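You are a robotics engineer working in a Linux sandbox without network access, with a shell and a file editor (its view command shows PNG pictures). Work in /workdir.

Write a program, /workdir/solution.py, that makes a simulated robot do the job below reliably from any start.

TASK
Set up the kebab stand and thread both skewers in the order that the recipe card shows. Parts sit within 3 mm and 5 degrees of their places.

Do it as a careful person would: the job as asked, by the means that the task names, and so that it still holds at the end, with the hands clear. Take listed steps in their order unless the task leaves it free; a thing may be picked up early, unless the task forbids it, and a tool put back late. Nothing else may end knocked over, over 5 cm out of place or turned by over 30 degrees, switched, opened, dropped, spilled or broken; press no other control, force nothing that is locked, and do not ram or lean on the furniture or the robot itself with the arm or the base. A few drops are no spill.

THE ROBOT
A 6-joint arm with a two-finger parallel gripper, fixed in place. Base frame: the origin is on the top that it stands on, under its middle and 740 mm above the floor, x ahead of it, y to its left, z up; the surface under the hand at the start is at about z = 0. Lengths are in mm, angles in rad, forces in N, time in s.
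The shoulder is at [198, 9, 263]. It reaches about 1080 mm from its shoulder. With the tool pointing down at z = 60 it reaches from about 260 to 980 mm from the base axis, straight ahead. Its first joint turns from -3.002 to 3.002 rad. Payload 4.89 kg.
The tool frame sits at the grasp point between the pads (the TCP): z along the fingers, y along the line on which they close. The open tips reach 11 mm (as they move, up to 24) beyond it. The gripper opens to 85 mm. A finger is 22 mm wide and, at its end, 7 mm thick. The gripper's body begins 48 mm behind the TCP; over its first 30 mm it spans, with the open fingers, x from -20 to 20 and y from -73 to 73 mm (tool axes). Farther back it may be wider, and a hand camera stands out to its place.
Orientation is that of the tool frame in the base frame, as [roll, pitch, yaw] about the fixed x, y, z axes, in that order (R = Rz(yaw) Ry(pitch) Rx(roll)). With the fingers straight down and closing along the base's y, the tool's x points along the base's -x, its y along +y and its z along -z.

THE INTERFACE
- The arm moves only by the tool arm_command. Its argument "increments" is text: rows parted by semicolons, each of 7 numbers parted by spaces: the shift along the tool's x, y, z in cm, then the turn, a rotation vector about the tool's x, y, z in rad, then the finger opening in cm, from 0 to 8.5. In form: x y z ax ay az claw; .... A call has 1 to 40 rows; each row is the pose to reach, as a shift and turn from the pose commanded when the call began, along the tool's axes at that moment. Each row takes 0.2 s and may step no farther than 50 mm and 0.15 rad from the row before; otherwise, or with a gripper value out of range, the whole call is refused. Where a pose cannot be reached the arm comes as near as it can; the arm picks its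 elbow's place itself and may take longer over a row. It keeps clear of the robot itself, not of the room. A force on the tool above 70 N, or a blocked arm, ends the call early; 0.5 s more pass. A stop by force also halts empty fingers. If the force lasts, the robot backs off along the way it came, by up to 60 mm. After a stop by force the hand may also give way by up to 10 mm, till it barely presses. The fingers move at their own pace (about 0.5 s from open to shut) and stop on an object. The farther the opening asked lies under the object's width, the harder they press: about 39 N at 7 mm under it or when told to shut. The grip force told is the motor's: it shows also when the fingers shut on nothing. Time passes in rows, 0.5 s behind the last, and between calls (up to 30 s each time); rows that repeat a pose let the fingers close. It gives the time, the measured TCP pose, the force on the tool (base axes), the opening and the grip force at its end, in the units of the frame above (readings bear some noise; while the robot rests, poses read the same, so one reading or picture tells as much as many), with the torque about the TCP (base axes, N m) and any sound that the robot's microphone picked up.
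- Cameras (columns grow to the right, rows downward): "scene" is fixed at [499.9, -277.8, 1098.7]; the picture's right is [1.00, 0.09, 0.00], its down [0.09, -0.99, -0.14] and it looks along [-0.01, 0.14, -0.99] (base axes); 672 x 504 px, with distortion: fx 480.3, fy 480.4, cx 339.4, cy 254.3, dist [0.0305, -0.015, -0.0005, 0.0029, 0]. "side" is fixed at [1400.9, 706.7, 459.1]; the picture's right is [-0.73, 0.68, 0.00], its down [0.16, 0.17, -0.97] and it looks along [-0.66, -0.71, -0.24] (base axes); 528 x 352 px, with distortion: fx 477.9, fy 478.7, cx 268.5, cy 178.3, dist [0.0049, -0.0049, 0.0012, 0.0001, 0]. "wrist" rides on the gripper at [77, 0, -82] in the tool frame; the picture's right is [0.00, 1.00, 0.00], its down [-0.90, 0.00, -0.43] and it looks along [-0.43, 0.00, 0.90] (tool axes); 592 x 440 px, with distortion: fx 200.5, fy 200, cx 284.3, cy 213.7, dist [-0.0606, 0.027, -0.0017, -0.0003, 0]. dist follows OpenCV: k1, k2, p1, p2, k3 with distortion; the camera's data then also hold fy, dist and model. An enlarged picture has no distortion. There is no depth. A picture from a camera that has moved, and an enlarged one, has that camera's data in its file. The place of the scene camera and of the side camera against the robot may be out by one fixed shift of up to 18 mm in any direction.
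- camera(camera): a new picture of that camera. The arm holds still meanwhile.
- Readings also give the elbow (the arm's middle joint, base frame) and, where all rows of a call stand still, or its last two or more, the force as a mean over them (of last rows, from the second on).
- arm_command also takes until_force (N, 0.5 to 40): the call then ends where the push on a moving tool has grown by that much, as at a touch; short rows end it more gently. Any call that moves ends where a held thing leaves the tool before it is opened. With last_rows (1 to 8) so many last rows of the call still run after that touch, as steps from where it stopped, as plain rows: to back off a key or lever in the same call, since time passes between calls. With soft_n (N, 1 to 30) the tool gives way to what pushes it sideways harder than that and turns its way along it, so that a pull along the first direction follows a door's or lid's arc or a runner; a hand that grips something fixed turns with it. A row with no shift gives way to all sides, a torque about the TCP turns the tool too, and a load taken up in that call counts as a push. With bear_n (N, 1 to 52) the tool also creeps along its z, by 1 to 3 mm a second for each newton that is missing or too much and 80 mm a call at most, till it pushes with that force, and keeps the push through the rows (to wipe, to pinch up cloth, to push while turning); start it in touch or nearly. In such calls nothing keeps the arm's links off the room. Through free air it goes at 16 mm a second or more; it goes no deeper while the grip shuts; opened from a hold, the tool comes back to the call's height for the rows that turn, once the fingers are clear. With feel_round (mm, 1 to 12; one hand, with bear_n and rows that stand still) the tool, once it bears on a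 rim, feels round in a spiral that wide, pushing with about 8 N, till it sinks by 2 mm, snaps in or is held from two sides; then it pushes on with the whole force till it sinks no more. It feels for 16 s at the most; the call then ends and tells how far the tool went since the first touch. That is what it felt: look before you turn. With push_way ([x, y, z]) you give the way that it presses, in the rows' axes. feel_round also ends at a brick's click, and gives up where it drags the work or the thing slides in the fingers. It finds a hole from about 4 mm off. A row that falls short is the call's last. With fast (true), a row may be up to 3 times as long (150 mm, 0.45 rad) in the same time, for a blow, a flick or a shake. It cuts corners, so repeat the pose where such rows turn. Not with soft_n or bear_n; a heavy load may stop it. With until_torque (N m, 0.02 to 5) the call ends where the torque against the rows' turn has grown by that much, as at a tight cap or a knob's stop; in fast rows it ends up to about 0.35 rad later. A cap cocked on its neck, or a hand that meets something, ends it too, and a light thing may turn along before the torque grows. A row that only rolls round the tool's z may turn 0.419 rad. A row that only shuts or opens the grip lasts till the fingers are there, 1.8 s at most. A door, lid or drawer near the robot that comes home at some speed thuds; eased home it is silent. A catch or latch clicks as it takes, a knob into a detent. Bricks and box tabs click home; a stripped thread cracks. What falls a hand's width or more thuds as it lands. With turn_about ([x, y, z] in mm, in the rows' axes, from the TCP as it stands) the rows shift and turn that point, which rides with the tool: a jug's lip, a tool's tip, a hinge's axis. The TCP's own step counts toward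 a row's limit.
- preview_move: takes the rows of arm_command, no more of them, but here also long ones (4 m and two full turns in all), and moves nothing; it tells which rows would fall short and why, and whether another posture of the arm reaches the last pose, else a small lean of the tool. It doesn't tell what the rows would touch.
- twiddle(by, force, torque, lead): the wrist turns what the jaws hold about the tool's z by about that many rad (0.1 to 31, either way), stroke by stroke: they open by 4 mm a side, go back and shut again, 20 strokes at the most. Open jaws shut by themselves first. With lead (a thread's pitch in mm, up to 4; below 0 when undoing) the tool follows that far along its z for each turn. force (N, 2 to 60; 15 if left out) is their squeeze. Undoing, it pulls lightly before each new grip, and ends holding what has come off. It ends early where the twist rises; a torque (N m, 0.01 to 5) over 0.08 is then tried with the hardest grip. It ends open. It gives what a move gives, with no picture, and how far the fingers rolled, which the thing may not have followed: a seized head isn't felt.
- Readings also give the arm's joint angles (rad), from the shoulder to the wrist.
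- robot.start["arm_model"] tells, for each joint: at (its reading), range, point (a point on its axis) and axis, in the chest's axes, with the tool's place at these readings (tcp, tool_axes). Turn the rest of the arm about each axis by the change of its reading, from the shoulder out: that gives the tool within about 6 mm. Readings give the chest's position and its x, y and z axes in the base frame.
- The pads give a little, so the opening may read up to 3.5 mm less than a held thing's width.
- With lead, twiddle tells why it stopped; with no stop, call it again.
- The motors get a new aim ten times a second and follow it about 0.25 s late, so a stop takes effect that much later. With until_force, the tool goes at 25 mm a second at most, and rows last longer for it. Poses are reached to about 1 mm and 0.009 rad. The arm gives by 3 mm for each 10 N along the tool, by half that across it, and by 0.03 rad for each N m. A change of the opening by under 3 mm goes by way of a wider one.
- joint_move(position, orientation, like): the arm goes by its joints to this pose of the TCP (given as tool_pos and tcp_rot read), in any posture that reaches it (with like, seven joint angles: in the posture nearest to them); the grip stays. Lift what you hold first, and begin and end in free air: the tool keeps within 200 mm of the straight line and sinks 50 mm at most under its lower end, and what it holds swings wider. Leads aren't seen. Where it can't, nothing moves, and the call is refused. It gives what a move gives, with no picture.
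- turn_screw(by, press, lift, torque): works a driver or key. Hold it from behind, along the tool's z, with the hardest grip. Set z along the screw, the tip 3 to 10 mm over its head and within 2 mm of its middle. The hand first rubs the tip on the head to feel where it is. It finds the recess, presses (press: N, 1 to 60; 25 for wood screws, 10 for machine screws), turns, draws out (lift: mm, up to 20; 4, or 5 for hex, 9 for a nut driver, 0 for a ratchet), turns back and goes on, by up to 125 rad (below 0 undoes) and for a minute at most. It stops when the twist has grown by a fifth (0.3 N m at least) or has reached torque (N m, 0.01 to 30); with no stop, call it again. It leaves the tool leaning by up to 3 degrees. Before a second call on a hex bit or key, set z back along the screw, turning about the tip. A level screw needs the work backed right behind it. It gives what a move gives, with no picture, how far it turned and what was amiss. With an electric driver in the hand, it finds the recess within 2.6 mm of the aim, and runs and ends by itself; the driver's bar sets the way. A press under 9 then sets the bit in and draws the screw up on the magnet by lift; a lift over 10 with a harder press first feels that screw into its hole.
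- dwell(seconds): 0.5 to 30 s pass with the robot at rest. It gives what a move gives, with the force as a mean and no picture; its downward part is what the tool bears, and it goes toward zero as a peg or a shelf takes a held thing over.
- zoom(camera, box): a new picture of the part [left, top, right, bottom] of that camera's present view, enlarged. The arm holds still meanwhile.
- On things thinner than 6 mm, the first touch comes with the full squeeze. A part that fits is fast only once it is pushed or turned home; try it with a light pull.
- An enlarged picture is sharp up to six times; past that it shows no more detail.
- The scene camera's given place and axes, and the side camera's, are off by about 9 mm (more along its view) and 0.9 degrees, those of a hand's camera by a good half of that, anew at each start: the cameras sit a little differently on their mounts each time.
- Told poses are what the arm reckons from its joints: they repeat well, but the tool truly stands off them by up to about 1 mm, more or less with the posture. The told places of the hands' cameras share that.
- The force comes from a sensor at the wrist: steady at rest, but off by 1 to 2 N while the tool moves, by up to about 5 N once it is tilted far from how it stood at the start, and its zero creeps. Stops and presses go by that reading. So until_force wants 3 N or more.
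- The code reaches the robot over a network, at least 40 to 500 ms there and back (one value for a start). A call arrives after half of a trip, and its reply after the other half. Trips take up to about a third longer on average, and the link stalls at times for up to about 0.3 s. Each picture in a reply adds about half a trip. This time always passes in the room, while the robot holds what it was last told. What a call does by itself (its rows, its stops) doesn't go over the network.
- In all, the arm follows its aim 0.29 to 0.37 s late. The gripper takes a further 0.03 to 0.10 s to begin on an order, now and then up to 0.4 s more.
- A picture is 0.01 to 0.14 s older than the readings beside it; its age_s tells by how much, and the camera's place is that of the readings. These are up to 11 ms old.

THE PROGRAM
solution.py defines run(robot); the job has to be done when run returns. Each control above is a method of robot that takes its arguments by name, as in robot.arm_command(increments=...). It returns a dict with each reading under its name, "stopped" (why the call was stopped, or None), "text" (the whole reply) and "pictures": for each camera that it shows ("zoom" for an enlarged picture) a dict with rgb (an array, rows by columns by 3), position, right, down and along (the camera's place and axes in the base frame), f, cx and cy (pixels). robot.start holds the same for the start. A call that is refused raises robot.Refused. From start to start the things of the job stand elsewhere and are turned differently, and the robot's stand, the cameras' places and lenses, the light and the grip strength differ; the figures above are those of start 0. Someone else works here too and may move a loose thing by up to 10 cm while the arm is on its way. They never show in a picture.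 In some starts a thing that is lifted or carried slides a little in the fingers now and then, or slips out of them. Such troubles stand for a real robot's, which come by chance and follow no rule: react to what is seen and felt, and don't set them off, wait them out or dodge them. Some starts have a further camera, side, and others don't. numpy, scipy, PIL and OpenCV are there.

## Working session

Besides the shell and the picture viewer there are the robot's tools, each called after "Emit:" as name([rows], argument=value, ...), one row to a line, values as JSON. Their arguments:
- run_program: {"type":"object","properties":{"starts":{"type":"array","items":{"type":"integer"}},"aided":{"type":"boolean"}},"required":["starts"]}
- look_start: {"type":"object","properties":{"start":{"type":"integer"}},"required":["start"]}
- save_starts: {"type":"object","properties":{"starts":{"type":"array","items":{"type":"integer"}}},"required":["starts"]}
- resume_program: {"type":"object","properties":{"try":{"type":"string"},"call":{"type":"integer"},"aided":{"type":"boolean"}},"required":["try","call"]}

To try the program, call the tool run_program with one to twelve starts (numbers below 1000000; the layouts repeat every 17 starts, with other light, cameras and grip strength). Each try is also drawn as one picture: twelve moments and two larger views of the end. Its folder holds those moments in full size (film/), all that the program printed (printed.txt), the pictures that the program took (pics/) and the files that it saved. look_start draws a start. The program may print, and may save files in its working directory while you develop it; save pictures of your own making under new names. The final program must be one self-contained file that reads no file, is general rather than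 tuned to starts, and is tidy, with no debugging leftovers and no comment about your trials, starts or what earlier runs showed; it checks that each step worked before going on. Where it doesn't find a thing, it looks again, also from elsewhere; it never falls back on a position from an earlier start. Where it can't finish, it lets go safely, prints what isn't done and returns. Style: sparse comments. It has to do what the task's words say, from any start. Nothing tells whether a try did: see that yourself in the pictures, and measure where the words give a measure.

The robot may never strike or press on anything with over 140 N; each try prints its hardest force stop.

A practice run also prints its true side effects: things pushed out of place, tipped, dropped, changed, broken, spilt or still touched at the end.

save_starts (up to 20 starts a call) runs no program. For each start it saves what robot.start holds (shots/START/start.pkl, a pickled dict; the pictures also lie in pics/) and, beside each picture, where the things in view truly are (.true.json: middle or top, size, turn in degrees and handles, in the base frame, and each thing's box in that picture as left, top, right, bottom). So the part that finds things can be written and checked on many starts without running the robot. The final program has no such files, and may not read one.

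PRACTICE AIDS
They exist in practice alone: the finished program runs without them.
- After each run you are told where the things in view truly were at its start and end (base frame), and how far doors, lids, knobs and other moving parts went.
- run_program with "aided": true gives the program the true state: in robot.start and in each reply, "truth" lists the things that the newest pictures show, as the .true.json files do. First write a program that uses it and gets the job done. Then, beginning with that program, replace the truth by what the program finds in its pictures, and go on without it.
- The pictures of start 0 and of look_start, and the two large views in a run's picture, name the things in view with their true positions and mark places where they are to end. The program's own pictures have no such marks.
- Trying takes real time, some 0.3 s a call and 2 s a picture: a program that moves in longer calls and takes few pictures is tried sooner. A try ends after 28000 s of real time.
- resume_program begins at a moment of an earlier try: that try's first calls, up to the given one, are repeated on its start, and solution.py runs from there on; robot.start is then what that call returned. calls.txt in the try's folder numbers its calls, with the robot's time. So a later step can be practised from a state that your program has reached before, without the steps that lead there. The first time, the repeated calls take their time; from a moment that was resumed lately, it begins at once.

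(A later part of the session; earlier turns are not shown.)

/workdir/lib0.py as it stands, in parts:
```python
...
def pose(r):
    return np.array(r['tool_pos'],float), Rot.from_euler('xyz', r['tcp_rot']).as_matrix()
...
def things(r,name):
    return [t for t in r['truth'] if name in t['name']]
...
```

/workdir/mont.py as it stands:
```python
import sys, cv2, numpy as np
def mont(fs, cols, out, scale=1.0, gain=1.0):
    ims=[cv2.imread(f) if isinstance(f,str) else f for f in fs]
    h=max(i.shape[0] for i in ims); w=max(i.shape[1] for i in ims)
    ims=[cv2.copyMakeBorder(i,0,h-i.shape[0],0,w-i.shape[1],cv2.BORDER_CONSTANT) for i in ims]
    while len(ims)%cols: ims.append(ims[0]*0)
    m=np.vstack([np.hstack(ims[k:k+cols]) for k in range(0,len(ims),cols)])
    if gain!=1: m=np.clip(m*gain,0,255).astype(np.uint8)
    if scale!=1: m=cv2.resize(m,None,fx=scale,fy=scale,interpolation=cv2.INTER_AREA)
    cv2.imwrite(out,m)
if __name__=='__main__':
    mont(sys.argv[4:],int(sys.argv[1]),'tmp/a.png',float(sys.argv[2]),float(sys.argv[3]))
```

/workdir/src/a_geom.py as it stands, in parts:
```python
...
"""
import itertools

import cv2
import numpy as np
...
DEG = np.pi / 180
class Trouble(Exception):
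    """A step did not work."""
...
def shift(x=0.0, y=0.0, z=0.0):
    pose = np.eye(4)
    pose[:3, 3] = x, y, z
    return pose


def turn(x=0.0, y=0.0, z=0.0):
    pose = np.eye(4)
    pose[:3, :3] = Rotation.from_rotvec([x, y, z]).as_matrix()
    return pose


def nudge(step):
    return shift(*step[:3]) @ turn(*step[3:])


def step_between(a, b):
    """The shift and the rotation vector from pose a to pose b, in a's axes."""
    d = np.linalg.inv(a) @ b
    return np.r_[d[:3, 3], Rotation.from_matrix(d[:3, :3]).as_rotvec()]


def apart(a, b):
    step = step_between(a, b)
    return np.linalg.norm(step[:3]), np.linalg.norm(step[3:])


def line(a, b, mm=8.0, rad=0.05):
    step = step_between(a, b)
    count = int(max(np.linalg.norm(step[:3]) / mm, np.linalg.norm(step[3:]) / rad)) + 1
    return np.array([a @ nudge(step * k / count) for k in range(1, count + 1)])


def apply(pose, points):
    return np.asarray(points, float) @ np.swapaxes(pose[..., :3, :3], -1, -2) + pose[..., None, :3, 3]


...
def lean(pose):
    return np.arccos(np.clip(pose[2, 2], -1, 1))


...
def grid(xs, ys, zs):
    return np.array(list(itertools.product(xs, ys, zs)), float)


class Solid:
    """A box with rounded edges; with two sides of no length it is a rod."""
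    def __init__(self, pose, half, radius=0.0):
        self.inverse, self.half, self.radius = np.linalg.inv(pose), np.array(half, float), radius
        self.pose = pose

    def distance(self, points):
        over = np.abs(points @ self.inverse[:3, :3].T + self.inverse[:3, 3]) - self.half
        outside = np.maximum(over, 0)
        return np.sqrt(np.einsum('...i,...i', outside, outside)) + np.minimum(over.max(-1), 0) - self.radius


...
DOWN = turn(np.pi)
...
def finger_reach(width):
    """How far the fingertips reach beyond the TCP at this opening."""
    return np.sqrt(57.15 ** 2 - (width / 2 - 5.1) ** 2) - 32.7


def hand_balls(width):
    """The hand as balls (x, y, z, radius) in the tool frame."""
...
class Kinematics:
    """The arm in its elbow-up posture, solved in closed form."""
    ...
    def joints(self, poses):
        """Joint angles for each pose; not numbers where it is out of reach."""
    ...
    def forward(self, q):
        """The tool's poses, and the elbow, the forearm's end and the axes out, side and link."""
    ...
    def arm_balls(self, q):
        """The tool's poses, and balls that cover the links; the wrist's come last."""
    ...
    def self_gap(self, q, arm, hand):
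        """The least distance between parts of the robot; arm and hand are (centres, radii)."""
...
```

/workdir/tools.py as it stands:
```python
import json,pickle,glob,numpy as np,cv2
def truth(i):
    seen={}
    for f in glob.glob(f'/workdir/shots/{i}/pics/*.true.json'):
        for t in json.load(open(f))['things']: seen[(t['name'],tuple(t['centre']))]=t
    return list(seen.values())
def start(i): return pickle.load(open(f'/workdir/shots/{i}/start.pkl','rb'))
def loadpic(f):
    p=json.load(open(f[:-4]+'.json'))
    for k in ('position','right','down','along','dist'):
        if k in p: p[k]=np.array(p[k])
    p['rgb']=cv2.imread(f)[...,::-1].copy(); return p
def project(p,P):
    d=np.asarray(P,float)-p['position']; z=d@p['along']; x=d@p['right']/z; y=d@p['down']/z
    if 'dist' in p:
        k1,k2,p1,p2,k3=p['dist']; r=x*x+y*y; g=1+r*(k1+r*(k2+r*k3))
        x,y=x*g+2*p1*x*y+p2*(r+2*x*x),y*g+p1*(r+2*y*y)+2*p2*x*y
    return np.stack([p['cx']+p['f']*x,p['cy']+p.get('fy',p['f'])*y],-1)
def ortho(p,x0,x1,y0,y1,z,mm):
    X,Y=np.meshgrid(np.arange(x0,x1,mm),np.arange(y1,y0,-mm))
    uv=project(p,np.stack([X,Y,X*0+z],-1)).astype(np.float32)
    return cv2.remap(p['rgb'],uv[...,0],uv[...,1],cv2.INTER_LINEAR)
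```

View /workdir/tmp/a.png

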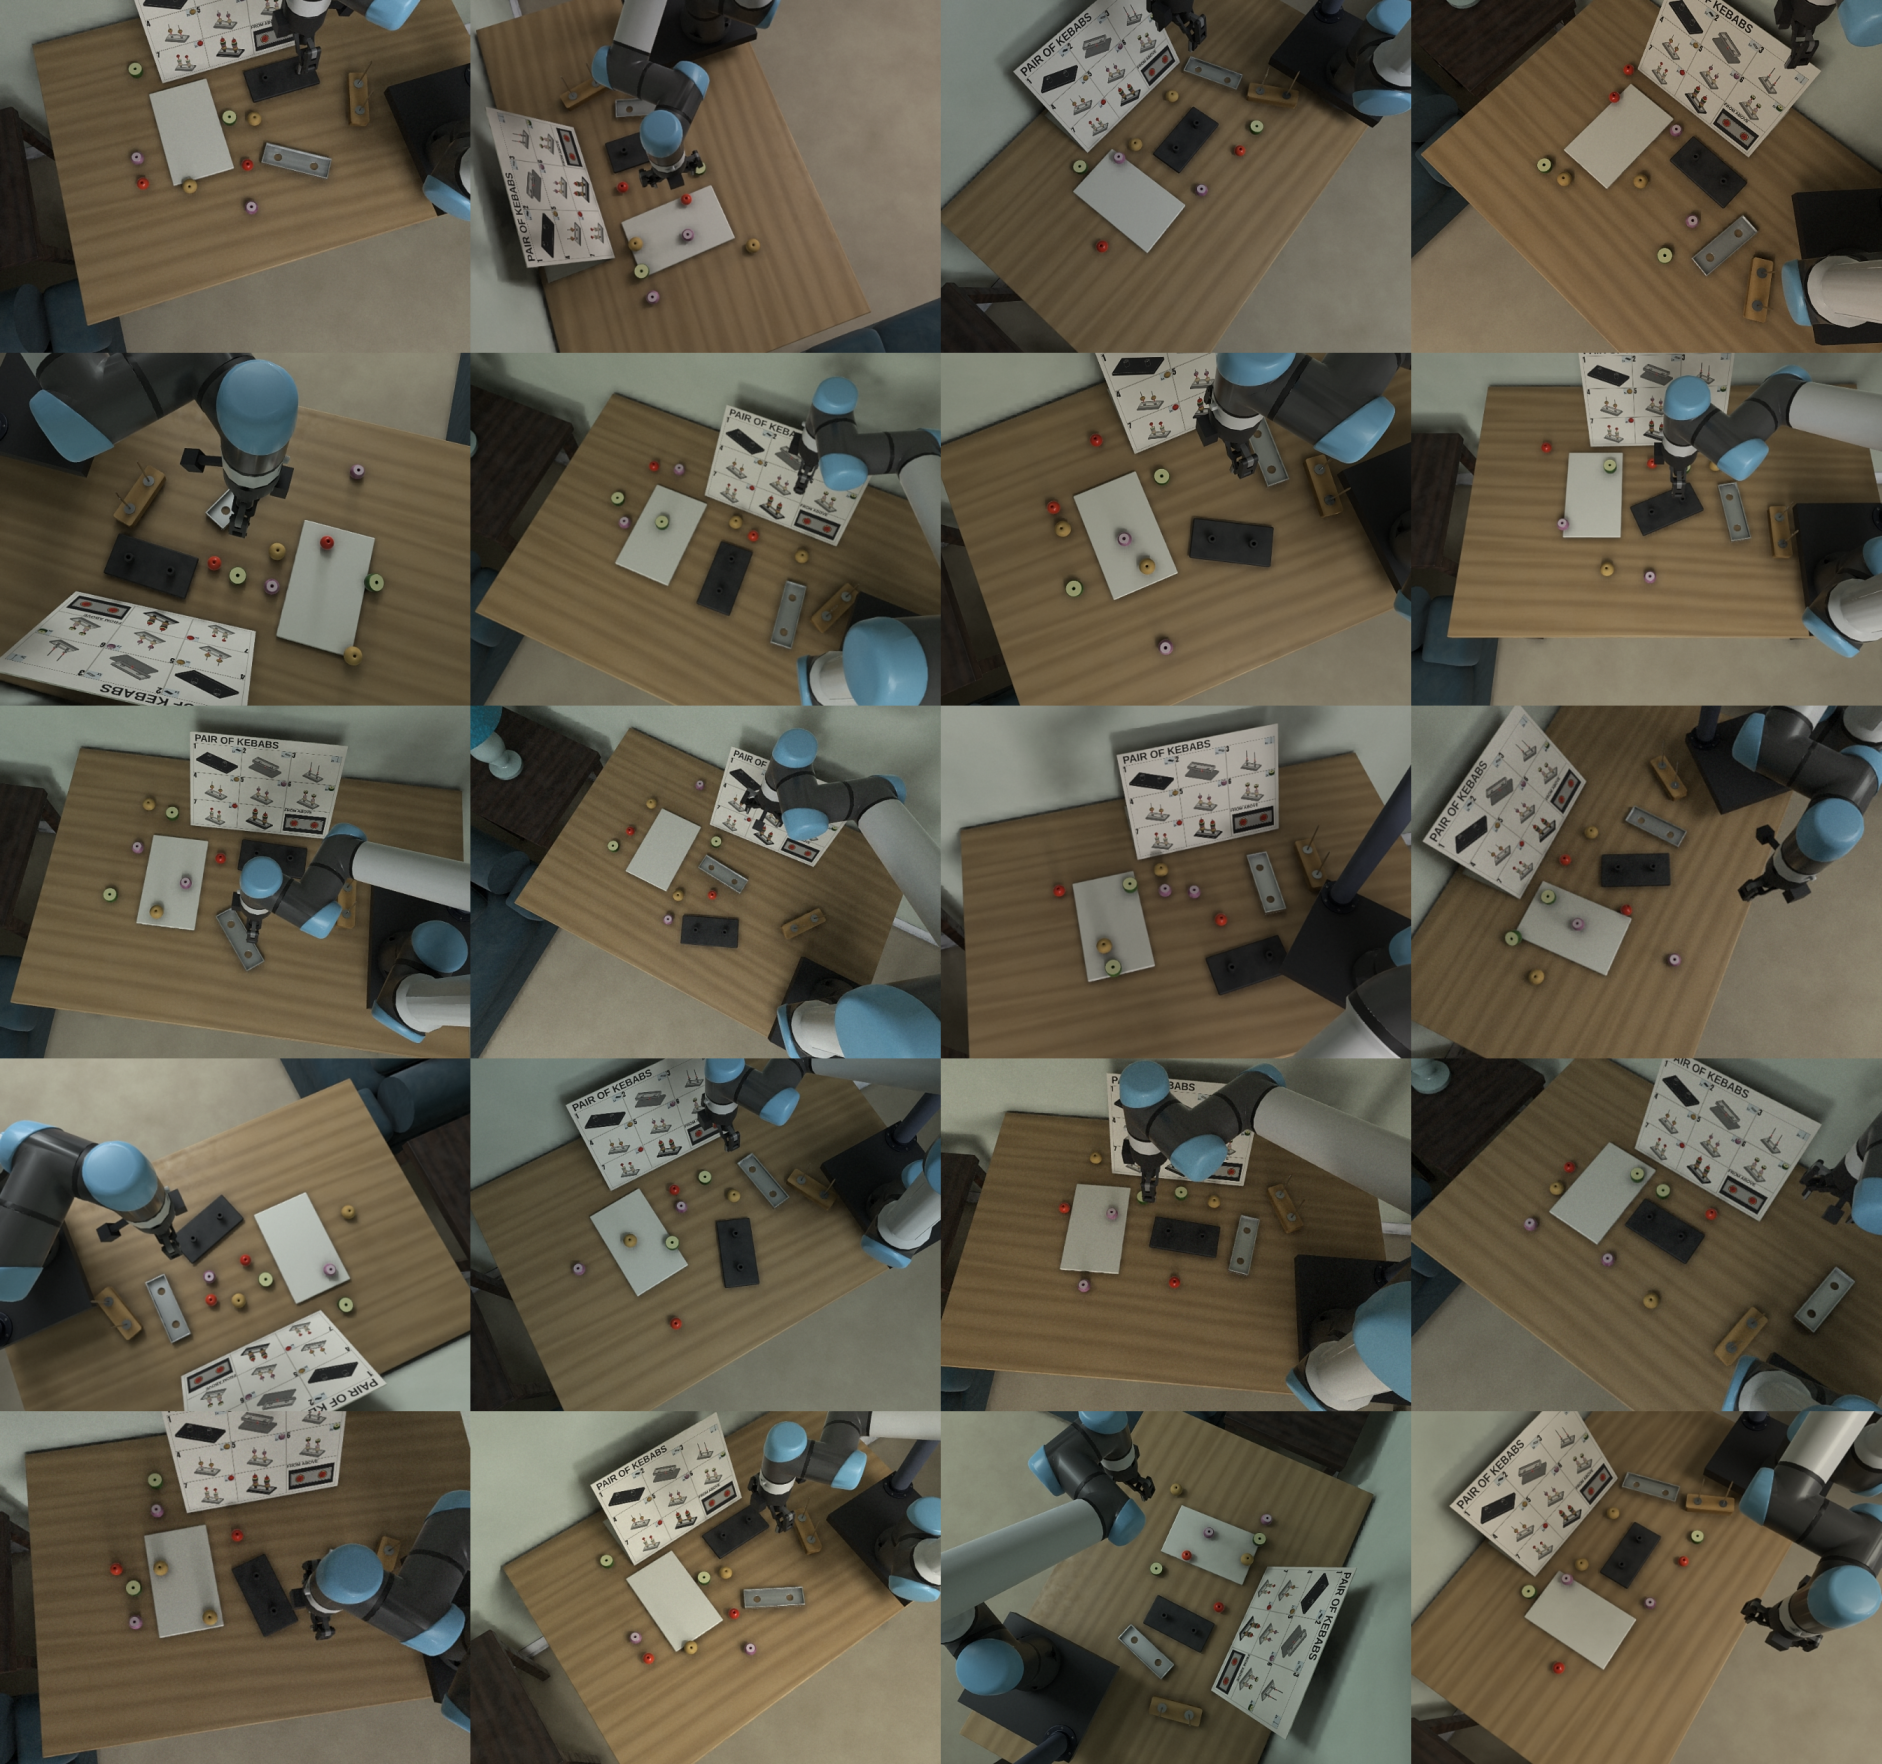

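```bash
cd /workdir; cat > src/b_things.py <<'E'


# ---------------------------------------------------------------- the things

FOODS = {'potato': (39, 28), 'shallot': (35, 24), 'zucchini': (40, 20), 'tomato': (32, 27)}
SOCKETS, SOCKET_TOP, STAND_TOP, HOLDER_TOP, BOARD_TOP = (-50, 50), 36.0, 12.0, 26.0, 10.0
FOOT, DISC, TIP = 21.0, 3.0, 122.0
CARD_FACE = turn(63.2 * DEG)
FLAT = ('stand', 'trough', 'holder', 'board')

# A piece of food has its origin in its middle, a skewer under its disc, the card under its front edge
# and any other thing under its middle. The last solid of the card is the wall behind it.
SOLIDS = {
    'stand': [(shift(z=6), (100, 50, 6), 0)] + [(shift(x, 0, 20), (0, 0, 8), 11) for x in SOCKETS],
    'trough': [(shift(z=8.5), (90, 29, 8.5), 0)],
    'holder': [(shift(z=13), (75, 25, 13), 0)],
    'board': [(shift(z=5), (121, 81, 5), 0)],
    'skewer': [(shift(z=(TIP - FOOT) / 2), (0, 0, (TIP + FOOT) / 2 - 3), 3), (shift(z=1.5), (10, 10, 0), 3)],
    'card': [(CARD_FACE @ shift(0, 149, -60), (212, 151, 62), 0), (shift(0, 675, 0), (3000, 500, 3000), 0)],
    **{kind: [(np.eye(4), (0, 0, 0), size[0] / 2 + 2 * (kind == 'zucchini'))] for kind, size in FOODS.items()},
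}
BALLS = {
    'trough': [(*p, 8.5) for p in grid(np.linspace(-84, 84, 9), (-23, 0, 23), (8.5,))],
    'skewer': [(0, 0, z, 4) for z in np.linspace(4 - FOOT, TIP - 4, 12)] + [(0, 0, 2, 13)],
    **{kind: [(0, 0, 0, size[0] / 2)] for kind, size in FOODS.items()},
}


class Thing:
    def __init__(self, kind, pose):
        self.kind, self.pose, self.done = kind, pose, False

    @property
    def place(self):
        return self.pose[:3, 3]

    def solids(self):
        return [Solid(self.pose @ pose, half, radius) for pose, half, radius in SOLIDS[self.kind]]
E
cat > src/c_arm.py <<'E'


# ---------------------------------------------------------------- moving

LEVER = np.array([750.0, 750.0, 600.0, 350.0, 300.0, 120.0])
MARGIN, CRUISE = 20.0, 30.0


class Arm:
    """Moves the robot along paths that keep clear of itself and of the known things."""

    def __init__(self, robot, things):
        self.robot, self.things, self.kin = robot, things, Kinematics(robot.start)
        self.random = np.random.default_rng(0)
        self.opening, self.load, self.hold = 85.0, None, None
        self.barred = np.zeros((0, 6))
        self._read(robot.start)

    def _read(self, reply):
        self.pose = shift(*reply['tool_pos'])
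        self.pose[:3, :3] = Rotation.from_euler('xyz', reply['tcp_rot']).as_matrix()
        self.q = np.delete(reply['joint angles'], 2)
        self.width, self.squeeze = reply['gripper_width'], reply['grip_force']
        if self.load:
            self.load.pose = self.pose @ self.hold

    def gauge(self, opening, load=None, skip=(), floor=0.0):
        """A function of joint angles: the gaps to the robot itself and to the room."""
        balls = hand_balls(opening)
        if load:
            extra = np.array(BALLS[load[0]], float)
            balls = np.vstack([balls, np.column_stack([apply(load[1], extra[:, :3]), extra[:, 3]])])
        solids = [solid for thing in self.things if thing is not self.load and thing not in skip
                  for solid in thing.solids()]

        def gaps(q):
            valid = np.isfinite(q).all(1)
            q = np.nan_to_num(q)
            poses, centres, radii = self.kin.arm_balls(q)
            hand = apply(poses, balls[:, :3])
            own = self.kin.self_gap(q, (centres, radii), (hand, balls[:, 3]))
            for bar in self.barred:
                own = np.minimum(own, np.linalg.norm((q - bar) * LEVER, axis=1) - 40)
            centres, radii = np.concatenate([centres, hand], 1), np.r_[radii, balls[:, 3]]
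            low = centres[..., 2] - radii
            room, radii = low - floor, np.broadcast_to(radii, low.shape)
            for solid in solids:
                near = low < solid.top + 50
                room[near] = np.minimum(room[near], solid.distance(centres[near]) - radii[near])
            return np.where(valid, own, -100), room.min(1)
        return gaps

    def _transit_gap(self):
        gaps = self.gauge(self.width, self.load and (self.load.kind, self.hold), floor=CRUISE)

        def gap(q):
            own, room = gaps(q)
            return np.minimum(own + MARGIN - 4, room)
        return gap

    @staticmethod
    def _between(a, b, mm=14.0):
        return np.linspace(a, b, int(np.linalg.norm((b - a) * LEVER) / mm) + 2)

    def route(self, goal, effort):
        """Joint angles from here to the goal, as the corners of a free path."""
        ends = np.vstack([self.q, self.kin.joints(goal)])
        gap = self._transit_gap()
        at_ends = gap(ends)
        if at_ends[1] < -CRUISE:
            raise Trouble('the arm cannot get there')

        def advance(a, b):
            """The farthest free point from a toward b, and whether it is b."""
            q = self._between(a, b)
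            away = np.linalg.norm((q[:, None] - ends) * LEVER, axis=2)
            bad = np.flatnonzero(gap(q) < np.minimum(MARGIN, (at_ends - 2 + 0.08 * away).min(1)))
            return (b, True) if not len(bad) else (q[max(bad[0] - 2, 0)], False)

        def raised(pose, level):
            return self.kin.joints(shift(z=max(level - pose[2, 3], 0)) @ pose)[0]

        paths = ([ends[0], raised(self.pose, level), raised(goal, level), ends[1]] for level in (0, 130, 210, 280, 380))
        path = next((p for p in paths if np.isfinite(p).all() and all(advance(a, b)[1] for a, b in zip(p, p[1:]))), None)
        if path is None:
            path = self._grow(ends, advance, effort)
        for _ in range(15 * (len(path) > 4) * len(path)):
            i, j = sorted(self.random.choice(len(path) - 1, 2))
            a, b = (path[k] + self.random.random() * (path[k + 1] - path[k]) for k in (i, j))
            if i < j and advance(a, b)[1]:
                path = path[:i + 1] + [a, b] + path[j + 1:]
        return path

    def _grow(self, ends, advance, effort):
        """Grows a random tree from either end until the two meet."""
        trees = [([end], [0]) for end in ends]
        low, high = np.maximum(self.kin.low, -3.0), np.minimum(self.kin.high, 3.5)
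        low[0], high[0] = max(low[0], ends[:, 0].min() - 0.6), min(high[0], ends[:, 0].max() + 0.6)
        for step in range(effort):
            aim = self.random.uniform(low, high)
            if self.random.random() < 0.6:
                aim = np.where(self.random.random(6) < 0.5, aim, ends[self.random.integers(2)])
            for k in (step % 2, 1 - step % 2):
                nodes, parents = trees[k]
                far = np.linalg.norm((np.array(nodes) - aim) * LEVER, axis=1)
                i, meeting = int(far.argmin()), k != step % 2
                if not meeting:
                    aim = nodes[i] + (aim - nodes[i]) * min(1.0, 350 / max(far[i], 1))
                aim, whole = advance(nodes[i], aim)
                if np.array_equal(aim, nodes[i]) and not whole:
                    break
                nodes.append(aim)
                parents.append(i)
                if meeting and whole:
                    halves = []
                    for nodes, parents in trees:
                        chain = [len(nodes) - 1]
                        while chain[-1]:
                            chain.append(parents[chain[-1]])
                        halves.append([nodes[i] for i in chain])
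                    return halves[0][::-1] + halves[1][1:]
        raise Trouble('no free path')

    def _rows(self, poses):
        rows = [np.r_[step_between(self.pose, pose) * [0.1, 0.1, 0.1, 1, 1, 1], self.opening / 10] for pose in poses]
        return '; '.join(' '.join(f'{value:.4f}' for value in row) for row in rows)

    def _allowed(self, poses):
        """Asks the controller where the path passes close to the robot itself."""
        q = self.kin.joints(poses)
        if self.gauge(self.width)(q)[0].min() > 25:
            return True
        short = re.search(r'fall short\D*(\d+)', self.robot.preview_move(increments=self._rows(poses))['text'])
        if short:
            self.barred = np.vstack([self.barred, np.nan_to_num(q[int(short.group(1)) - 1])])
        return not short

    def _send(self, poses, **guard):
        """Runs the rows; tells whether a force ended them."""
        reply = self.robot.arm_command(increments=self._rows(poses), **guard)
        self._read(reply)
        if self.load and reply['stopped'] and 'left' in reply['stopped']:
            self._read(self.robot.dwell(seconds=1.0))
            if self.width < self.opening + 1.5 and self.squeeze < 1 or self.width < 2:
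                raise Trouble(f'the {self.load.kind} slipped from the fingers')
            return self._send(poses[int(np.argmin([apart(self.pose, pose)[0] for pose in poses])):], **guard)
        return bool(reply['stopped'])

    def travel(self, goal, effort=4000):
        for _ in range(6):
            path = self.route(goal, effort)
            q = np.vstack([self._between(a, b, 3.0) for a, b in zip(path, path[1:])])
            poses = self.kin.forward(q)[0]
            pace = np.clip(1.2 * self._transit_gap()(q), 14, 42)
            time = np.max([np.linalg.norm(np.diff(poses[:, :3, 3], axis=0), axis=1) / pace[1:],
                           np.linalg.norm(np.diff(poses[:, :3, :3], axis=0), axis=(1, 2)) / 0.17,
                           np.abs(np.diff(q, axis=0)).max(1) / 0.16], 0).cumsum()
            rows = poses[1:][np.searchsorted(time, np.linspace(0, time[-1], int(time[-1]) + 2)[1:])]
            rows[-1] = goal
            for part in np.array_split(rows, (len(rows) - 1) // 40 + 1):
                if not self._allowed(part):
                    break
                if self._send(part):
                    raise Trouble('the arm met something on its way')
                if apart(self.pose, part[-1])[0] > 10:
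                    break
            else:
                return
        raise Trouble('the arm cannot get there')

    def slide(self, goal, mm=20.0, force=None):
        """Goes straight; tells whether it touched something on the way."""
        rows = line(self.pose, goal, max(mm, apart(self.pose, goal)[0] / 38), 0.1)
        if not self._allowed(rows):
            raise Trouble('the arm would meet itself')
        return self._send(rows, **({'until_force': force} if force else {}))

    def grip(self, opening):
        self.opening = float(np.clip(opening, 0, 85))
        self._send([self.pose] * 2)
E
python3 - <<'E'
s=open('/workdir/src/a_geom.py').read()
s=s.replace("import itertools\n","import itertools\nimport re\n")
s=s.replace("        self.pose = pose\n\n    def distance","        self.top = pose[2, 3] + np.abs(pose[2, :3]) @ self.half + radius\n\n    def distance")
open('/workdir/src/a_geom.py','w').write(s)
E
grep -h -i "left the\|leaves" -r runs/00[2-6]*/printed.txt | head -3; grep -h -o "fall short.\{0,150\}" -r runs/007*/printed.txt runs/008*/printed.txt | head -3; python3 -c "
import pickle
d=pickle.load(open('runs/007_start1/prev.pkl','rb'))
print([t for q,t in d if 'short' in t][0]); print([t for q,t in d if 'short' not in t][0])"; grep -h "stop [A-Za-z]" runs/005*/printed.txt | grep -v "stop None" | head -5
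```

```text
go [ 338.9 -258.   230. ] -> [459.9, -325.1, 230.2] [-3.14, 0.007, -3.142] F [-0.3, 0.2, 0.1] w 36.0 1.5 stop stopped in row 8: the held thing left the tool; the commanded pose is now the measured one t 127.2 [] 3.2s
would fall short: row 28 (row 28: the arm would meet the robot's body; short by 8.0 mm and 0.0 rad; no clear posture reaches the last pose from here; it does with the tool turned by [-0.157, -0.209, 0.0] rad about the base axes)
every row is in reach
go [ 338. -308.   30.] -> [338.4, -307.8, 36.2] [-3.14, 0.004, -1.588] F [-0.3, 0.3, 0.4] w 58.0 20.4 stop stopped in row 8: the force on the tool changed by as much as was asked; the commanded pose now lies on the row's line, as far along as the tool got t 24.4 [] 3.2s
go [ 337.1 -358.   115. ] -> [337.2, -358.0, 125.9] [-3.14, -0.003, 3.14] F [0.0, 0.1, 0.6] w 4.8 17.9 stop stopped in row 13: the force on the tool changed by as much as was asked; the commanded pose now lies on the row's line, as far along as the tool got t 53.5 [] 4.3s
go [ 338.9 -258.   115. ] -> [338.9, -258.0, 123.5] [3.141, 0.002, 3.141] F [0.1, -0.1, 0.4] w 4.8 18.1 stop stopped in row 13: the force on the tool changed by as much as was asked; the commanded pose now lies on the row's line, as far along as the tool got t 81.9 [] 4.7s
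go [ 338.9 -258.   230. ] -> [459.9, -325.1, 230.2] [-3.14, 0.007, -3.142] F [-0.3, 0.2, 0.1] w 36.0 1.5 stop stopped in row 8: the held thing left the tool; the commanded pose is now the measured one t 127.2 [] 3.2s
go [ 338.9 -258.   120. ] -> [340.1, -258.7, 136.1] [-3.139, 0.009, -3.141] F [0.3, -0.3, 0.3] w 31.3 8.2 stop stopped in row 16: the force on the tool changed by as much as was asked; the commanded pose now lies on the row's line, as far along as the tool got t 281.7 [] 8.4s
```

```bash
cd /workdir; cat > src/d_grips.py <<'E'


# ---------------------------------------------------------------- choosing a grip

HOVER = 70.0
WIDTH = {'trough': 58.0, 'skewer': 5.0, **{kind: float(size[0]) for kind, size in FOODS.items()}}


def holds(kind):
    """The ways to hold a thing, the best first: (cost, the thing's pose in the tool frame)."""
    if kind == 'trough':
        ways = [(abs(tilt) / 15 + abs(x) / 12, (x, 0, 2.5 + 11 * np.sin(abs(tilt) * DEG)), tilt, finger_reach(57))
                for tilt in (0, 12, -12, 24, -24, 36, -36, 48, -48) for x in (0, 20, -20, 40, -40)]
    elif kind == 'skewer':
        ways = [(abs(tilt) / 15 + 2 * (tilt > 10) + (depth > 12) + (z > 90), (0, 0, z), tilt, depth)
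                for tilt in (0, 10, -12, -24, -36, -48, -60, -72, -84) for z, depth in ((80, 8), (98, 8), (80, 20))]
    else:
        ways = [(abs(tilt) / 12 + (depth - 12) / 5, (0, 0, 0), tilt, depth)
                for tilt in (0, 15, -15, 30, 45, 60, 75, 90) for depth in (12, 15, 18)]
    ways = [(cost, np.linalg.inv(shift(*at) @ DOWN @ turn(y=tilt * DEG) @ shift(z=-depth)))
            for cost, at, tilt, depth in ways]
    return sorted(ways, key=lambda way: way[0])


def stance(arm, kind, place, hold, rise, near, load=False, skip=()):
    """The best tool pose that holds the thing at this place and can rise from it: (cost, pose, opening)."""
    spins = np.arange(0, 360, 180 if kind == 'trough' else 10) * DEG
    poses = np.array([place @ turn(z=spin) for spin in spins]) @ np.linalg.inv(hold)
    heights = np.linspace(0, rise, 5)
    q = arm.kin.joints(np.array([shift(z=z) @ poses for z in heights]))
    flat = [thing for thing in arm.things if thing.kind in FLAT]

    def least(opening, *more, **options):
        return [gap.reshape(len(heights), -1).min(0) for gap in arm.gauge(opening, *more, **options)(q)]

    held = [thing for thing in arm.things if thing.kind == kind and apart(thing.pose, place)[0] < 5]
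    best = (np.inf, None, None)
    ground = least(WIDTH[kind], skip=[*skip, *held])[1]
    for extra in (12,) if load else (24, 14):
        opening = WIDTH[kind] + extra
        own, room = least(opening, skip=[*flat, *skip], floor=-50)
        cost = (np.maximum(min(14, extra / 2) - room, 0) / 2.5 + np.maximum(22 - own, 0) / 8 + (extra == 14)
                + np.maximum(18 - least(opening, skip=[*flat, *skip, *held], floor=-50)[1], 0) / 6 * (not load)
                + np.linalg.norm((q[-len(spins):] - near) * LEVER, axis=1) / 400)
        cost[(own < 0) | (room < 2.5) | (np.minimum(ground, least(opening, skip=[*skip, *held])[1]) < 1.2)] = np.inf
        k = int(np.nan_to_num(cost, nan=np.inf, posinf=np.inf).argmin())
        if cost[k] < best[0]:
            best = (cost[k], poses[k], opening)
    return best


def choose_grip(arm, thing, goal, rise):
    """The hold, tool pose and opening that suit both the thing's place and its goal."""
    best = (np.inf, None)
    flips = [np.eye(4)] + [turn(np.pi)] * int(thing.kind in FOODS and lean(thing.pose) > 60 * DEG)
    for cost, hold in holds(thing.kind):
        if cost + 1 > best[0]:
            break
        there, end, _ = stance(arm, thing.kind, goal, hold, rise, arm.q, load=True)
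        for flip in flips * int(there < np.inf):
            here, pose, opening = stance(arm, thing.kind, thing.pose @ flip, hold, HOVER, arm.kin.joints(end)[0])
            if cost + here + there < best[0]:
                best = (cost + here + there, (hold, pose, opening))
    if best[1] is None:
        raise Trouble(f'no room to take the {thing.kind}')
    return best[1]
E
cat > devlib.py <<'E'
import numpy as np, glob
from tools import *
KIND={'iron kebab stand':'stand','drip trough':'trough','steel skewer':'skewer','baby potato':'potato','shallot chunk':'shallot','zucchini round':'zucchini','cherry tomato':'tomato','skewer holder':'holder','kebab recipe card':'card','white prep board':'board'}
def load(*mods):
    g={}
    for f in sorted(glob.glob('/workdir/src/*.py')):
        if f.split('/')[-1][0] in mods: exec(compile(open(f).read(),f,'exec'),g)
    return g
def true_pose(g,t):
    k=KIND[t['name']]; c=np.array(t['centre'],float); shift,turn=g['shift'],g['turn']; yaw=np.radians(t['yaw'])
    if k in('stand','trough'): return k,shift(c[0],c[1],t['foot_top_z'][0])@turn(z=yaw)
    if k=='holder': return k,shift(c[0],c[1],0)@turn(z=yaw+np.pi/2)
    if k=='board': return k,shift(c[0],c[1],0)@turn(z=yaw+(np.pi/2 if t['size'][0]<t['size'][1] else 0))
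    if k=='card': return k,shift(c[0],c[1],0)@turn(z=yaw)@shift(0,-96.5,0)
    if k=='skewer': return k,shift(c[0],c[1],c[2]-50.5)
    return k,shift(*c)
def layout(g,i):
    out=[]
    for j in range(i%17,200,17):
        for t in truth(j):
            k,P=true_pose(g,t)
            if not any(o.kind==k and np.linalg.norm(o.place-P[:3,3])<8 for o in out): 
                out.append(g['Thing'](k,P)); out[-1].tilt=t['tilt']
    if not any(o.kind=='holder' for o in out):
        a,b=[o.place for o in out if o.kind=='skewer']; d=b-a
        out.append(g['Thing']('holder',g['shift'](*((a+b)/2)[:2],0)@g['turn'](z=np.arctan2(d[1],d[0]))))
    return out
E
python3 - <<'E'
from devlib import *
g=load('a','b')
for i in range(17):
    L=layout(g,i); print(i,len(L),[k for k in ('card','board') if k not in [o.kind for o in L]], [(o.place.round(),np.degrees(np.arctan2(o.pose[1,0],o.pose[0,0])).round()) for o in L if o.kind=='board'])
print([t for t in truth(1) if 'board' in t['name']])
E
```

```text
0 15 [] [(array([ 670., -290.,    0.]), np.float64(-90.0))]
1 15 [] [(array([ 611., -288.,    0.]), np.float64(-87.0))]
2 15 [] [(array([ 720., -290.,    0.]), np.float64(-90.0))]
3 14 ['board'] []
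4 15 [] [(array([ 744., -305.,    0.]), np.float64(-91.0))]
5 14 ['board'] []
6 15 [] [(array([ 670., -290.,    0.]), np.float64(-90.0))]
7 15 [] [(array([ 720., -290.,    0.]), np.float64(-90.0))]
8 15 [] [(array([ 716., -171.,    0.]), np.float64(-90.0))]
9 15 [] [(array([290., 720.,   0.]), np.float64(0.0))]
10 13 ['card', 'board'] []
11 15 [] [(array([ 293., -716.,    0.]), np.float64(-134.0))]
12 14 ['board'] []
13 15 [] [(array([ 711., -302.,    0.]), np.float64(-87.0))]
14 15 [] [(array([ 720., -290.,    0.]), np.float64(-90.0))]
15 14 ['board'] []
16 14 ['card'] [(array([ 699., -261.,    0.]), np.float64(-88.0))]
[]
```

Emit:
save_starts(starts=[37,38,39,40,41,42,43,44,45,46,47,48,49,50,61,78,67,84,62,79])

```text
shots/37: start.pkl, pics/000_scene.true.json, pics/000_wrist.true.json, pics/000_side.true.json
shots/38: start.pkl, pics/000_scene.true.json, pics/000_wrist.true.json, pics/000_side.true.json
shots/39: start.pkl, pics/000_scene.true.json, pics/000_wrist.true.json, pics/000_side.true.json
shots/40: start.pkl, pics/000_scene.true.json, pics/000_wrist.true.json, pics/000_side.true.json
shots/41: start.pkl, pics/000_scene.true.json, pics/000_wrist.true.json, pics/000_side.true.json
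shots/42: start.pkl, pics/000_scene.true.json, pics/000_wrist.true.json, pics/000_side.true.json
shots/43: start.pkl, pics/000_scene.true.json, pics/000_wrist.true.json, pics/000_side.true.json
shots/44: start.pkl, pics/000_scene.true.json, pics/000_wrist.true.json, pics/000_side.true.json
shots/45: start.pkl, pics/000_scene.true.json, pics/000_wrist.true.json, pics/000_side.true.json
shots/46: start.pkl, pics/000_scene.true.json, pics/000_wrist.true.json, pics/000_side.true.json
shots/47: start.pkl, pics/000_scene.true.json, pics/000_wrist.true.json, pics/000_side.true.json
shots/48: start.pkl, pics/000_scene.true.json, pics/000_wrist.true.json, pics/000_side.true.json
shots/49: start.pkl, pics/000_scene.true.json, pics/000_wrist.true.json, pics/000_side.true.json
shots/50: start.pkl, pics/000_scene.true.json, pics/000_wrist.true.json, pics/000_side.true.json
shots/61: start.pkl, pics/000_scene.true.json, pics/000_wrist.true.json, pics/000_side.true.json
shots/78: start.pkl, pics/000_scene.true.json, pics/000_wrist.true.json, pics/000_side.true.json
shots/67: start.pkl, pics/000_scene.true.json, pics/000_wrist.true.json, pics/000_side.true.json
shots/84: start.pkl, pics/000_scene.true.json, pics/000_wrist.true.json, pics/000_side.true.json
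shots/62: start.pkl, pics/000_scene.true.json, pics/000_wrist.true.json, pics/000_side.true.json
shots/79: start.pkl, pics/000_scene.true.json, pics/000_wrist.true.json, pics/000_side.true.json
```

```bash
cd /workdir; cat > plantest.py <<'E'
import sys,time
from devlib import *
g=load('a','b','c','d'); globals().update(g)
class Fake:
    def __init__(s,i):
        s.start=start(i); s.kin=Kinematics(s.start); s.P=shift(*s.start['tool_pos']); s.P[:3,:3]=Rotation.from_euler('xyz',s.start['tcp_rot']).as_matrix(); s.rows=0; s.prev=0
    def arm_command(s,increments,**k):
        R=np.array([[float(v) for v in r.split()] for r in increments.split(';')]); s.rows+=len(R)
        D=np.diff(np.vstack([np.zeros(7),R]),axis=0); assert np.linalg.norm(D[:,:3],axis=1).max()<5.0
        rr=Rotation.from_rotvec(np.vstack([np.zeros(3),R[:,3:6]])); assert (rr[:-1].inv()*rr[1:]).magnitude().max()<0.15
        s.P=s.P@nudge(R[-1,:6]*[10,10,10,1,1,1])
        return dict(tool_pos=s.P[:3,3].copy(),tcp_rot=Rotation.from_matrix(s.P[:3,:3]).as_euler('xyz'),**{'joint angles':np.insert(s.kin.joints(s.P)[0],2,0)},gripper_width=R[-1,6]*10,grip_force=5,stopped=None)
    def preview_move(s,increments): s.prev+=1; return {'text':'ok'}
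for i in map(int,sys.argv[1:]):
    L=layout(g,i); rb=Fake(i); arm=Arm(rb,L); S=[o for o in L if o.kind=='stand'][0]; t0=time.time()
    print('layout',i,[k for k in ('card','board') if k not in [o.kind for o in L]])
    jobs=[('trough',S.pose@shift(z=12),40)]+[('skewer',S.pose@shift(x,0,36),35) for x in SOCKETS]+[(k,S.pose@shift(x,0,max(z,108)),185-max(z,108)) for k,z in zip(FOODS,(53,79,101,125)) for x in SOCKETS]
    arm.slide(shift(z=380-arm.pose[2,3])@arm.pose)
    out=[]
    for n,(kind,goal,rise) in enumerate(jobs):
        th=[o for o in L if o.kind==kind and not o.done][0]; t=time.time(); r0=rb.rows
        try:
            hold,pose,op=choose_grip(arm,th,goal,rise)
            arm.grip(op); arm.travel(shift(z=HOVER)@pose); arm.slide(pose); arm.grip(WIDTH[kind]); arm.load,arm.hold=th,hold; arm.slide(shift(z=45)@pose)
            c,end,op2=stance(arm,kind,goal,hold,rise,arm.q,load=True)
            arm.travel(shift(z=rise)@end); arm.slide(end); arm.grip(op2); arm.load=None
            th.pose=goal if n<3 else goal@shift(z=(53,79,101,125)[(n-3)//2]-goal[2,3]); arm.slide(shift(z=HOVER+10)@end)
            out.append('%s a%d o%d %dr %.1fs'%(kind[:3],np.degrees(np.arctan2(hold[0,2],-hold[2,2])).round(),op,rb.rows-r0,time.time()-t))
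        except Trouble as e:
            out.append('%s FAIL %s %.1fs'%(kind,e,time.time()-t)); th.pose=goal; arm.load=None
        th.done=True
    print('  ',' | '.join(out),'prev',rb.prev,'rows',rb.rows,'%.0fs'%(time.time()-t0),flush=True)
E
export OMP_NUM_THREADS=1 OPENBLAS_NUM_THREADS=1; (python3 plantest.py 0 1 2 3 4 5 6 7 8 > tmp/p1.txt 2>&1 &) ; timeout 500 python3 plantest.py 9 11 12 13 14 15 16 10; cat tmp/p1.txt
```

```text
layout 9 []
   tro a0 o82 42r 0.2s | ske a-12 o29 46r 1.9s | ske a10 o29 48r 1.5s | pot a0 o63 37r 0.3s | pot a-15 o63 57r 2.1s | sha a0 o59 38r 0.5s | shallot FAIL no room to take the shallot 3.8s | zuc a0 o64 48r 1.9s | zuc a0 o64 43r 1.8s | tom a0 o56 48r 1.1s | tom a0 o56 35r 0.5s prev 1 rows 448 16s
layout 11 []
   tro a24 o82 38r 0.5s | ske a-36 o29 81r 2.4s | ske a-48 o29 44r 2.9s | pot a0 o63 46r 1.5s | pot a-15 o63 40r 1.6s | sha a0 o59 37r 0.4s | sha a0 o59 44r 0.8s | zuc a0 o64 45r 1.4s | zuc a0 o64 40r 1.6s | tom a0 o56 34r 0.4s | tom a0 o56 38r 0.5s prev 14 rows 494 14s
layout 12 []
   tro a0 o82 52r 0.2s | ske a-12 o29 79r 1.9s | ske a0 o29 42r 0.6s | pot a0 o63 46r 1.1s | pot a0 o63 40r 0.2s | sha a0 o59 43r 1.1s | sha a0 o59 37r 0.4s | zuc a0 o64 48r 1.7s | zuc a0 o64 40r 1.1s | tom a0 o56 35r 0.4s | tom a0 o56 37r 0.4s prev 1 rows 504 9s
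layout 13 []
   tro a0 o82 46r 0.2s | ske a-24 o29 92r 2.4s | ske a-12 o29 72r 1.1s | pot a0 o63 41r 0.8s | pot a0 o63 38r 0.3s | sha a0 o59 49r 1.6s | sha a0 o59 40r 0.4s | zuc a0 o64 41r 1.1s | zuc a0 o64 35r 1.1s | tom a0 o56 39r 0.5s | tom a0 o56 39r 0.5s prev 1 rows 536 10s
layout 14 []
   tro a0 o82 54r 0.2s | ske a0 o29 45r 1.0s | ske a0 o29 42r 0.6s | pot a-15 o63 54r 1.9s | pot a0 o63 37r 0.3s | sha a0 o59 39r 0.8s | sha a0 o59 43r 1.1s | zuc a0 o64 39r 0.9s | zuc a0 o64 47r 1.2s | tom a0 o56 34r 0.4s | tom a0 o56 43r 1.0s prev 3 rows 482 9s
layout 15 ['board']
   tro a0 o82 57r 0.6s | ske a-36 o29 66r 2.1s | ske a-24 o29 49r 1.5s | pot a0 o63 39r 0.4s | pot a0 o63 45r 1.2s | sha a0 o59 47r 1.2s | sha a0 o59 36r 0.4s | zuc a0 o64 37r 0.6s | zuc a0 o64 36r 0.9s | tom a0 o56 42r 0.9s | tom a0 o56 35r 0.5s prev 1 rows 491 10s
layout 16 ['card']
   tro a0 o82 49r 0.2s | ske a-12 o29 83r 1.3s | ske a-12 o29 83r 1.3s | pot a0 o63 36r 0.2s | pot a0 o63 39r 0.3s | sha a0 o59 43r 1.0s | sha a0 o59 43r 1.0s | zuc a0 o64 43r 1.5s | zuc a0 o64 47r 1.5s | tom a0 o56 38r 0.4s | tom a0 o56 45r 0.8s prev 1 rows 556 9s
layout 10 ['card', 'board']
   trough FAIL no room to take the trough 0.8s | skewer FAIL no free path 18.3s | skewer FAIL no free path 17.0s | pot a15 o63 58r 2.3s | pot a30 o63 48r 1.4s | sha a15 o59 48r 1.2s | sha a30 o59 45r 1.5s | zuc a0 o64 44r 1.0s | zuc a30 o64 58r 1.7s | tom a0 o56 51r 0.9s | tom a15 o56 43r 0.8s prev 17 rows 411 47s
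layout 0 []
   tro a0 o82 42r 0.3s | ske a-12 o29 67r 1.3s | ske a0 o29 33r 0.4s | pot a0 o63 37r 0.3s | pot a0 o63 49r 1.0s | sha a0 o59 49r 1.3s | sha a0 o59 47r 1.3s | zuc a-15 o64 53r 3.9s | zuc a0 o64 40r 1.3s | tom a0 o56 43r 0.5s | tom a0 o56 51r 1.0s prev 0 rows 517 13s
layout 1 []
   tro a-12 o82 38r 0.2s | ske a10 o29 54r 1.3s | ske a0 o29 39r 0.3s | pot a0 o63 48r 0.9s | pot a0 o63 40r 0.4s | sha a0 o59 47r 1.7s | sha a0 o59 40r 0.9s | zuc a0 o64 43r 1.7s | zuc a0 o64 39r 0.9s | tom a0 o56 35r 0.4s | tom a0 o56 37r 0.5s prev 0 rows 465 9s
layout 2 []
   tro a0 o82 46r 0.2s | ske a-24 o29 78r 2.0s | ske a-12 o29 70r 1.5s | pot a0 o63 36r 0.2s | pot a0 o63 37r 0.2s | sha a0 o59 36r 0.8s | sha a0 o59 38r 0.4s | zuc a0 o64 42r 1.7s | zuc a-15 o64 63r 1.9s | tom a0 o56 45r 0.9s | tom a0 o56 37r 0.4s prev 1 rows 530 10s
layout 3 []
   tro a12 o82 53r 0.3s | ske a-24 o29 58r 1.5s | ske a-24 o29 38r 1.4s | pot a0 o63 38r 0.8s | pot a0 o63 46r 0.8s | sha a0 o59 37r 0.4s | sha a0 o59 42r 0.4s | zuc a0 o64 50r 2.0s | zuc a0 o64 41r 1.2s | tom a0 o56 41r 0.9s | tom a-15 o56 46r 1.1s prev 0 rows 493 11s
layout 4 []
   tro a0 o82 46r 0.1s | ske a10 o29 40r 0.6s | ske a0 o29 31r 0.4s | pot a0 o63 57r 1.4s | pot a0 o63 43r 0.4s | sha a0 o59 55r 1.5s | sha a0 o59 44r 0.8s | zuc a0 o64 39r 1.1s | zuc a0 o64 52r 1.5s | tom a0 o56 47r 0.8s | tom a0 o56 36r 0.4s prev 0 rows 496 9s
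layout 5 ['board']
   tro a24 o82 44r 0.5s | ske a-24 o29 69r 1.7s | ske a-12 o29 82r 1.8s | pot a0 o63 43r 0.2s | pot a0 o63 41r 0.3s | sha a15 o59 58r 2.0s | sha a0 o59 42r 1.1s | zuc a0 o64 47r 1.8s | zuc a0 o64 38r 0.9s | tom a15 o56 57r 1.0s | tom a0 o56 39r 0.5s prev 2 rows 562 12s
layout 6 []
   tro a0 o82 48r 0.3s | ske a-24 o29 75r 2.3s | ske a-12 o29 84r 1.6s | pot a0 o63 46r 1.2s | pot a0 o63 41r 0.4s | sha a0 o59 43r 1.2s | sha a0 o59 40r 0.9s | zuc a0 o64 39r 1.2s | zuc a0 o64 46r 1.8s | tom a15 o56 59r 1.0s | tom a0 o56 46r 1.0s prev 2 rows 571 13s
layout 7 []
   tro a0 o82 51r 0.2s | ske a-24 o29 83r 2.4s | ske a-24 o29 78r 2.2s | pot a0 o63 42r 0.5s | pot a0 o63 41r 0.3s | sha a0 o59 41r 1.3s | sha a0 o59 41r 0.5s | zuc a0 o64 38r 1.0s | zuc a0 o64 38r 1.3s | tom a15 o56 62r 1.1s | tom a0 o56 35r 0.5s prev 3 rows 558 11s
layout 8 []
   tro a0 o82 45r 0.2s | ske a-24 o29 59r 1.8s | ske a-12 o29 59r 1.4s | pot a0 o63 46r 1.0s | pot a30 o63 74r 2.9s | sha a0 o59 45r 2.4s | sha a0 o59 42r 0.6s | zuc a15 o64 56r 2.9s | zuc a0 o64 51r 2.1s | tom a0 o56 37r 0.6s | tom a0 o56 36r 0.5s prev 0 rows 554 16s
```

```bash
cd /workdir; cat > tmp/t1.py <<'E'
import sys; sys.path.insert(0,'/workdir'); sys.argv=sys.argv[:1]
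exec(open('/workdir/plantest.py').read())
L=layout(g,9); arm=Arm(Fake(9),L)
for o in L: print(o.kind,o.place.round(), np.degrees(np.arctan2(o.pose[1,0],o.pose[0,0])).round())
th=[o for o in L if o.kind=='shallot'][1]
for cost,hold in holds('shallot')[:9]:
    P=np.array([th.pose@turn(z=s) for s in np.arange(0,360,30)*DEG])@np.linalg.inv(hold)
    q=arm.kin.joints(P); own,room=arm.gauge(49,skip=[th],floor=-50)(q)
    print(round(cost,1),own.round(),room.round())
E
python3 tmp/t1.py; python3 mont.py 3 1 1.3 shots/9/pics/000_scene.png shots/43/pics/000_scene.png shots/9/pics/000_side.png shots/44/pics/000_scene.png shots/61/pics/000_scene.png shots/78/pics/000_side.png
```

```text
stand [ 93. 430.   0.] -68.0
trough [300. 480.   0.] -96.0
skewer [233. 174.  26.] 0.0
potato [156. 588.  14.] 0.0
shallot [ 65. 580.  12.] 0.0
zucchini [211. 889.  10.] 0.0
tomato [292. 864.  14.] 0.0
skewer [296. 125.  26.] 0.0
potato [426. 848.  14.] 0.0
shallot [581. 718.  12.] 0.0
zucchini [400. 557.  10.] 0.0
tomato [213. 480.  14.] 0.0
card [467. 403.   0.] -87.0
holder [265. 150.   0.] -38.0
board [290. 720.   0.] 0.0
0.0 [102. 102. 102. 102. 102. 102. 102. 102. 102. 102. 102. 102.] [-63. -54. -49. -49. -49. -49. -49. -49. -49. -49. -49. -49.]
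0.6 [102. 102. 102. 102. 102. 102. 102. 102. 102. 102. 102. 102.] [-63. -54. -48. -48. -48. -48. -48. -48. -48. -48. -48. -49.]
1.2 [102. 102. 102. 102. 102. 102. 102. 102. 102. 102. 102. 102.] [-63. -54. -45. -45. -45. -45. -45. -45. -45. -45. -45. -49.]
1.2 [  88.   97.  107.  115.  119.  118. -100. -100. -100. -100.   78.   84.] [-40. -45. -58. -66. -54. -79. 363. 363. 363. 363. -44. -45.]
1.2 [-100. -100. -100. -100.   85.   84.   88.   97.  107.  115.  119.  118.] [363. 363. 363. 363. -44. -45. -40. -45. -58. -66. -54. -79.]
1.9 [  88.   97.  107.  115.  119.  118. -100. -100. -100. -100.   78.   84.] [-38. -43. -57. -63. -53. -80. 363. 363. 363. 363. -41. -44.]
1.9 [-100. -100. -100. -100.   85.   84.   88.   97.  107.  115.  119.  118.] [363. 363. 363. 363. -41. -44. -38. -43. -57. -63. -53. -80.]
2.5 [  88.   97.  107.  115.  119.  118. -100. -100. -100. -100.   78.   84.] [-36. -41. -55. -61. -53. -80. 363. 363. 363. 363. -39. -42.]
2.5 [-100. -100. -100. -100.   85.   84.   88.   97.  107.  115.  119.  118.] [363. 363. 363. 363. -39. -42. -36. -41. -55. -61. -53. -80.]
```

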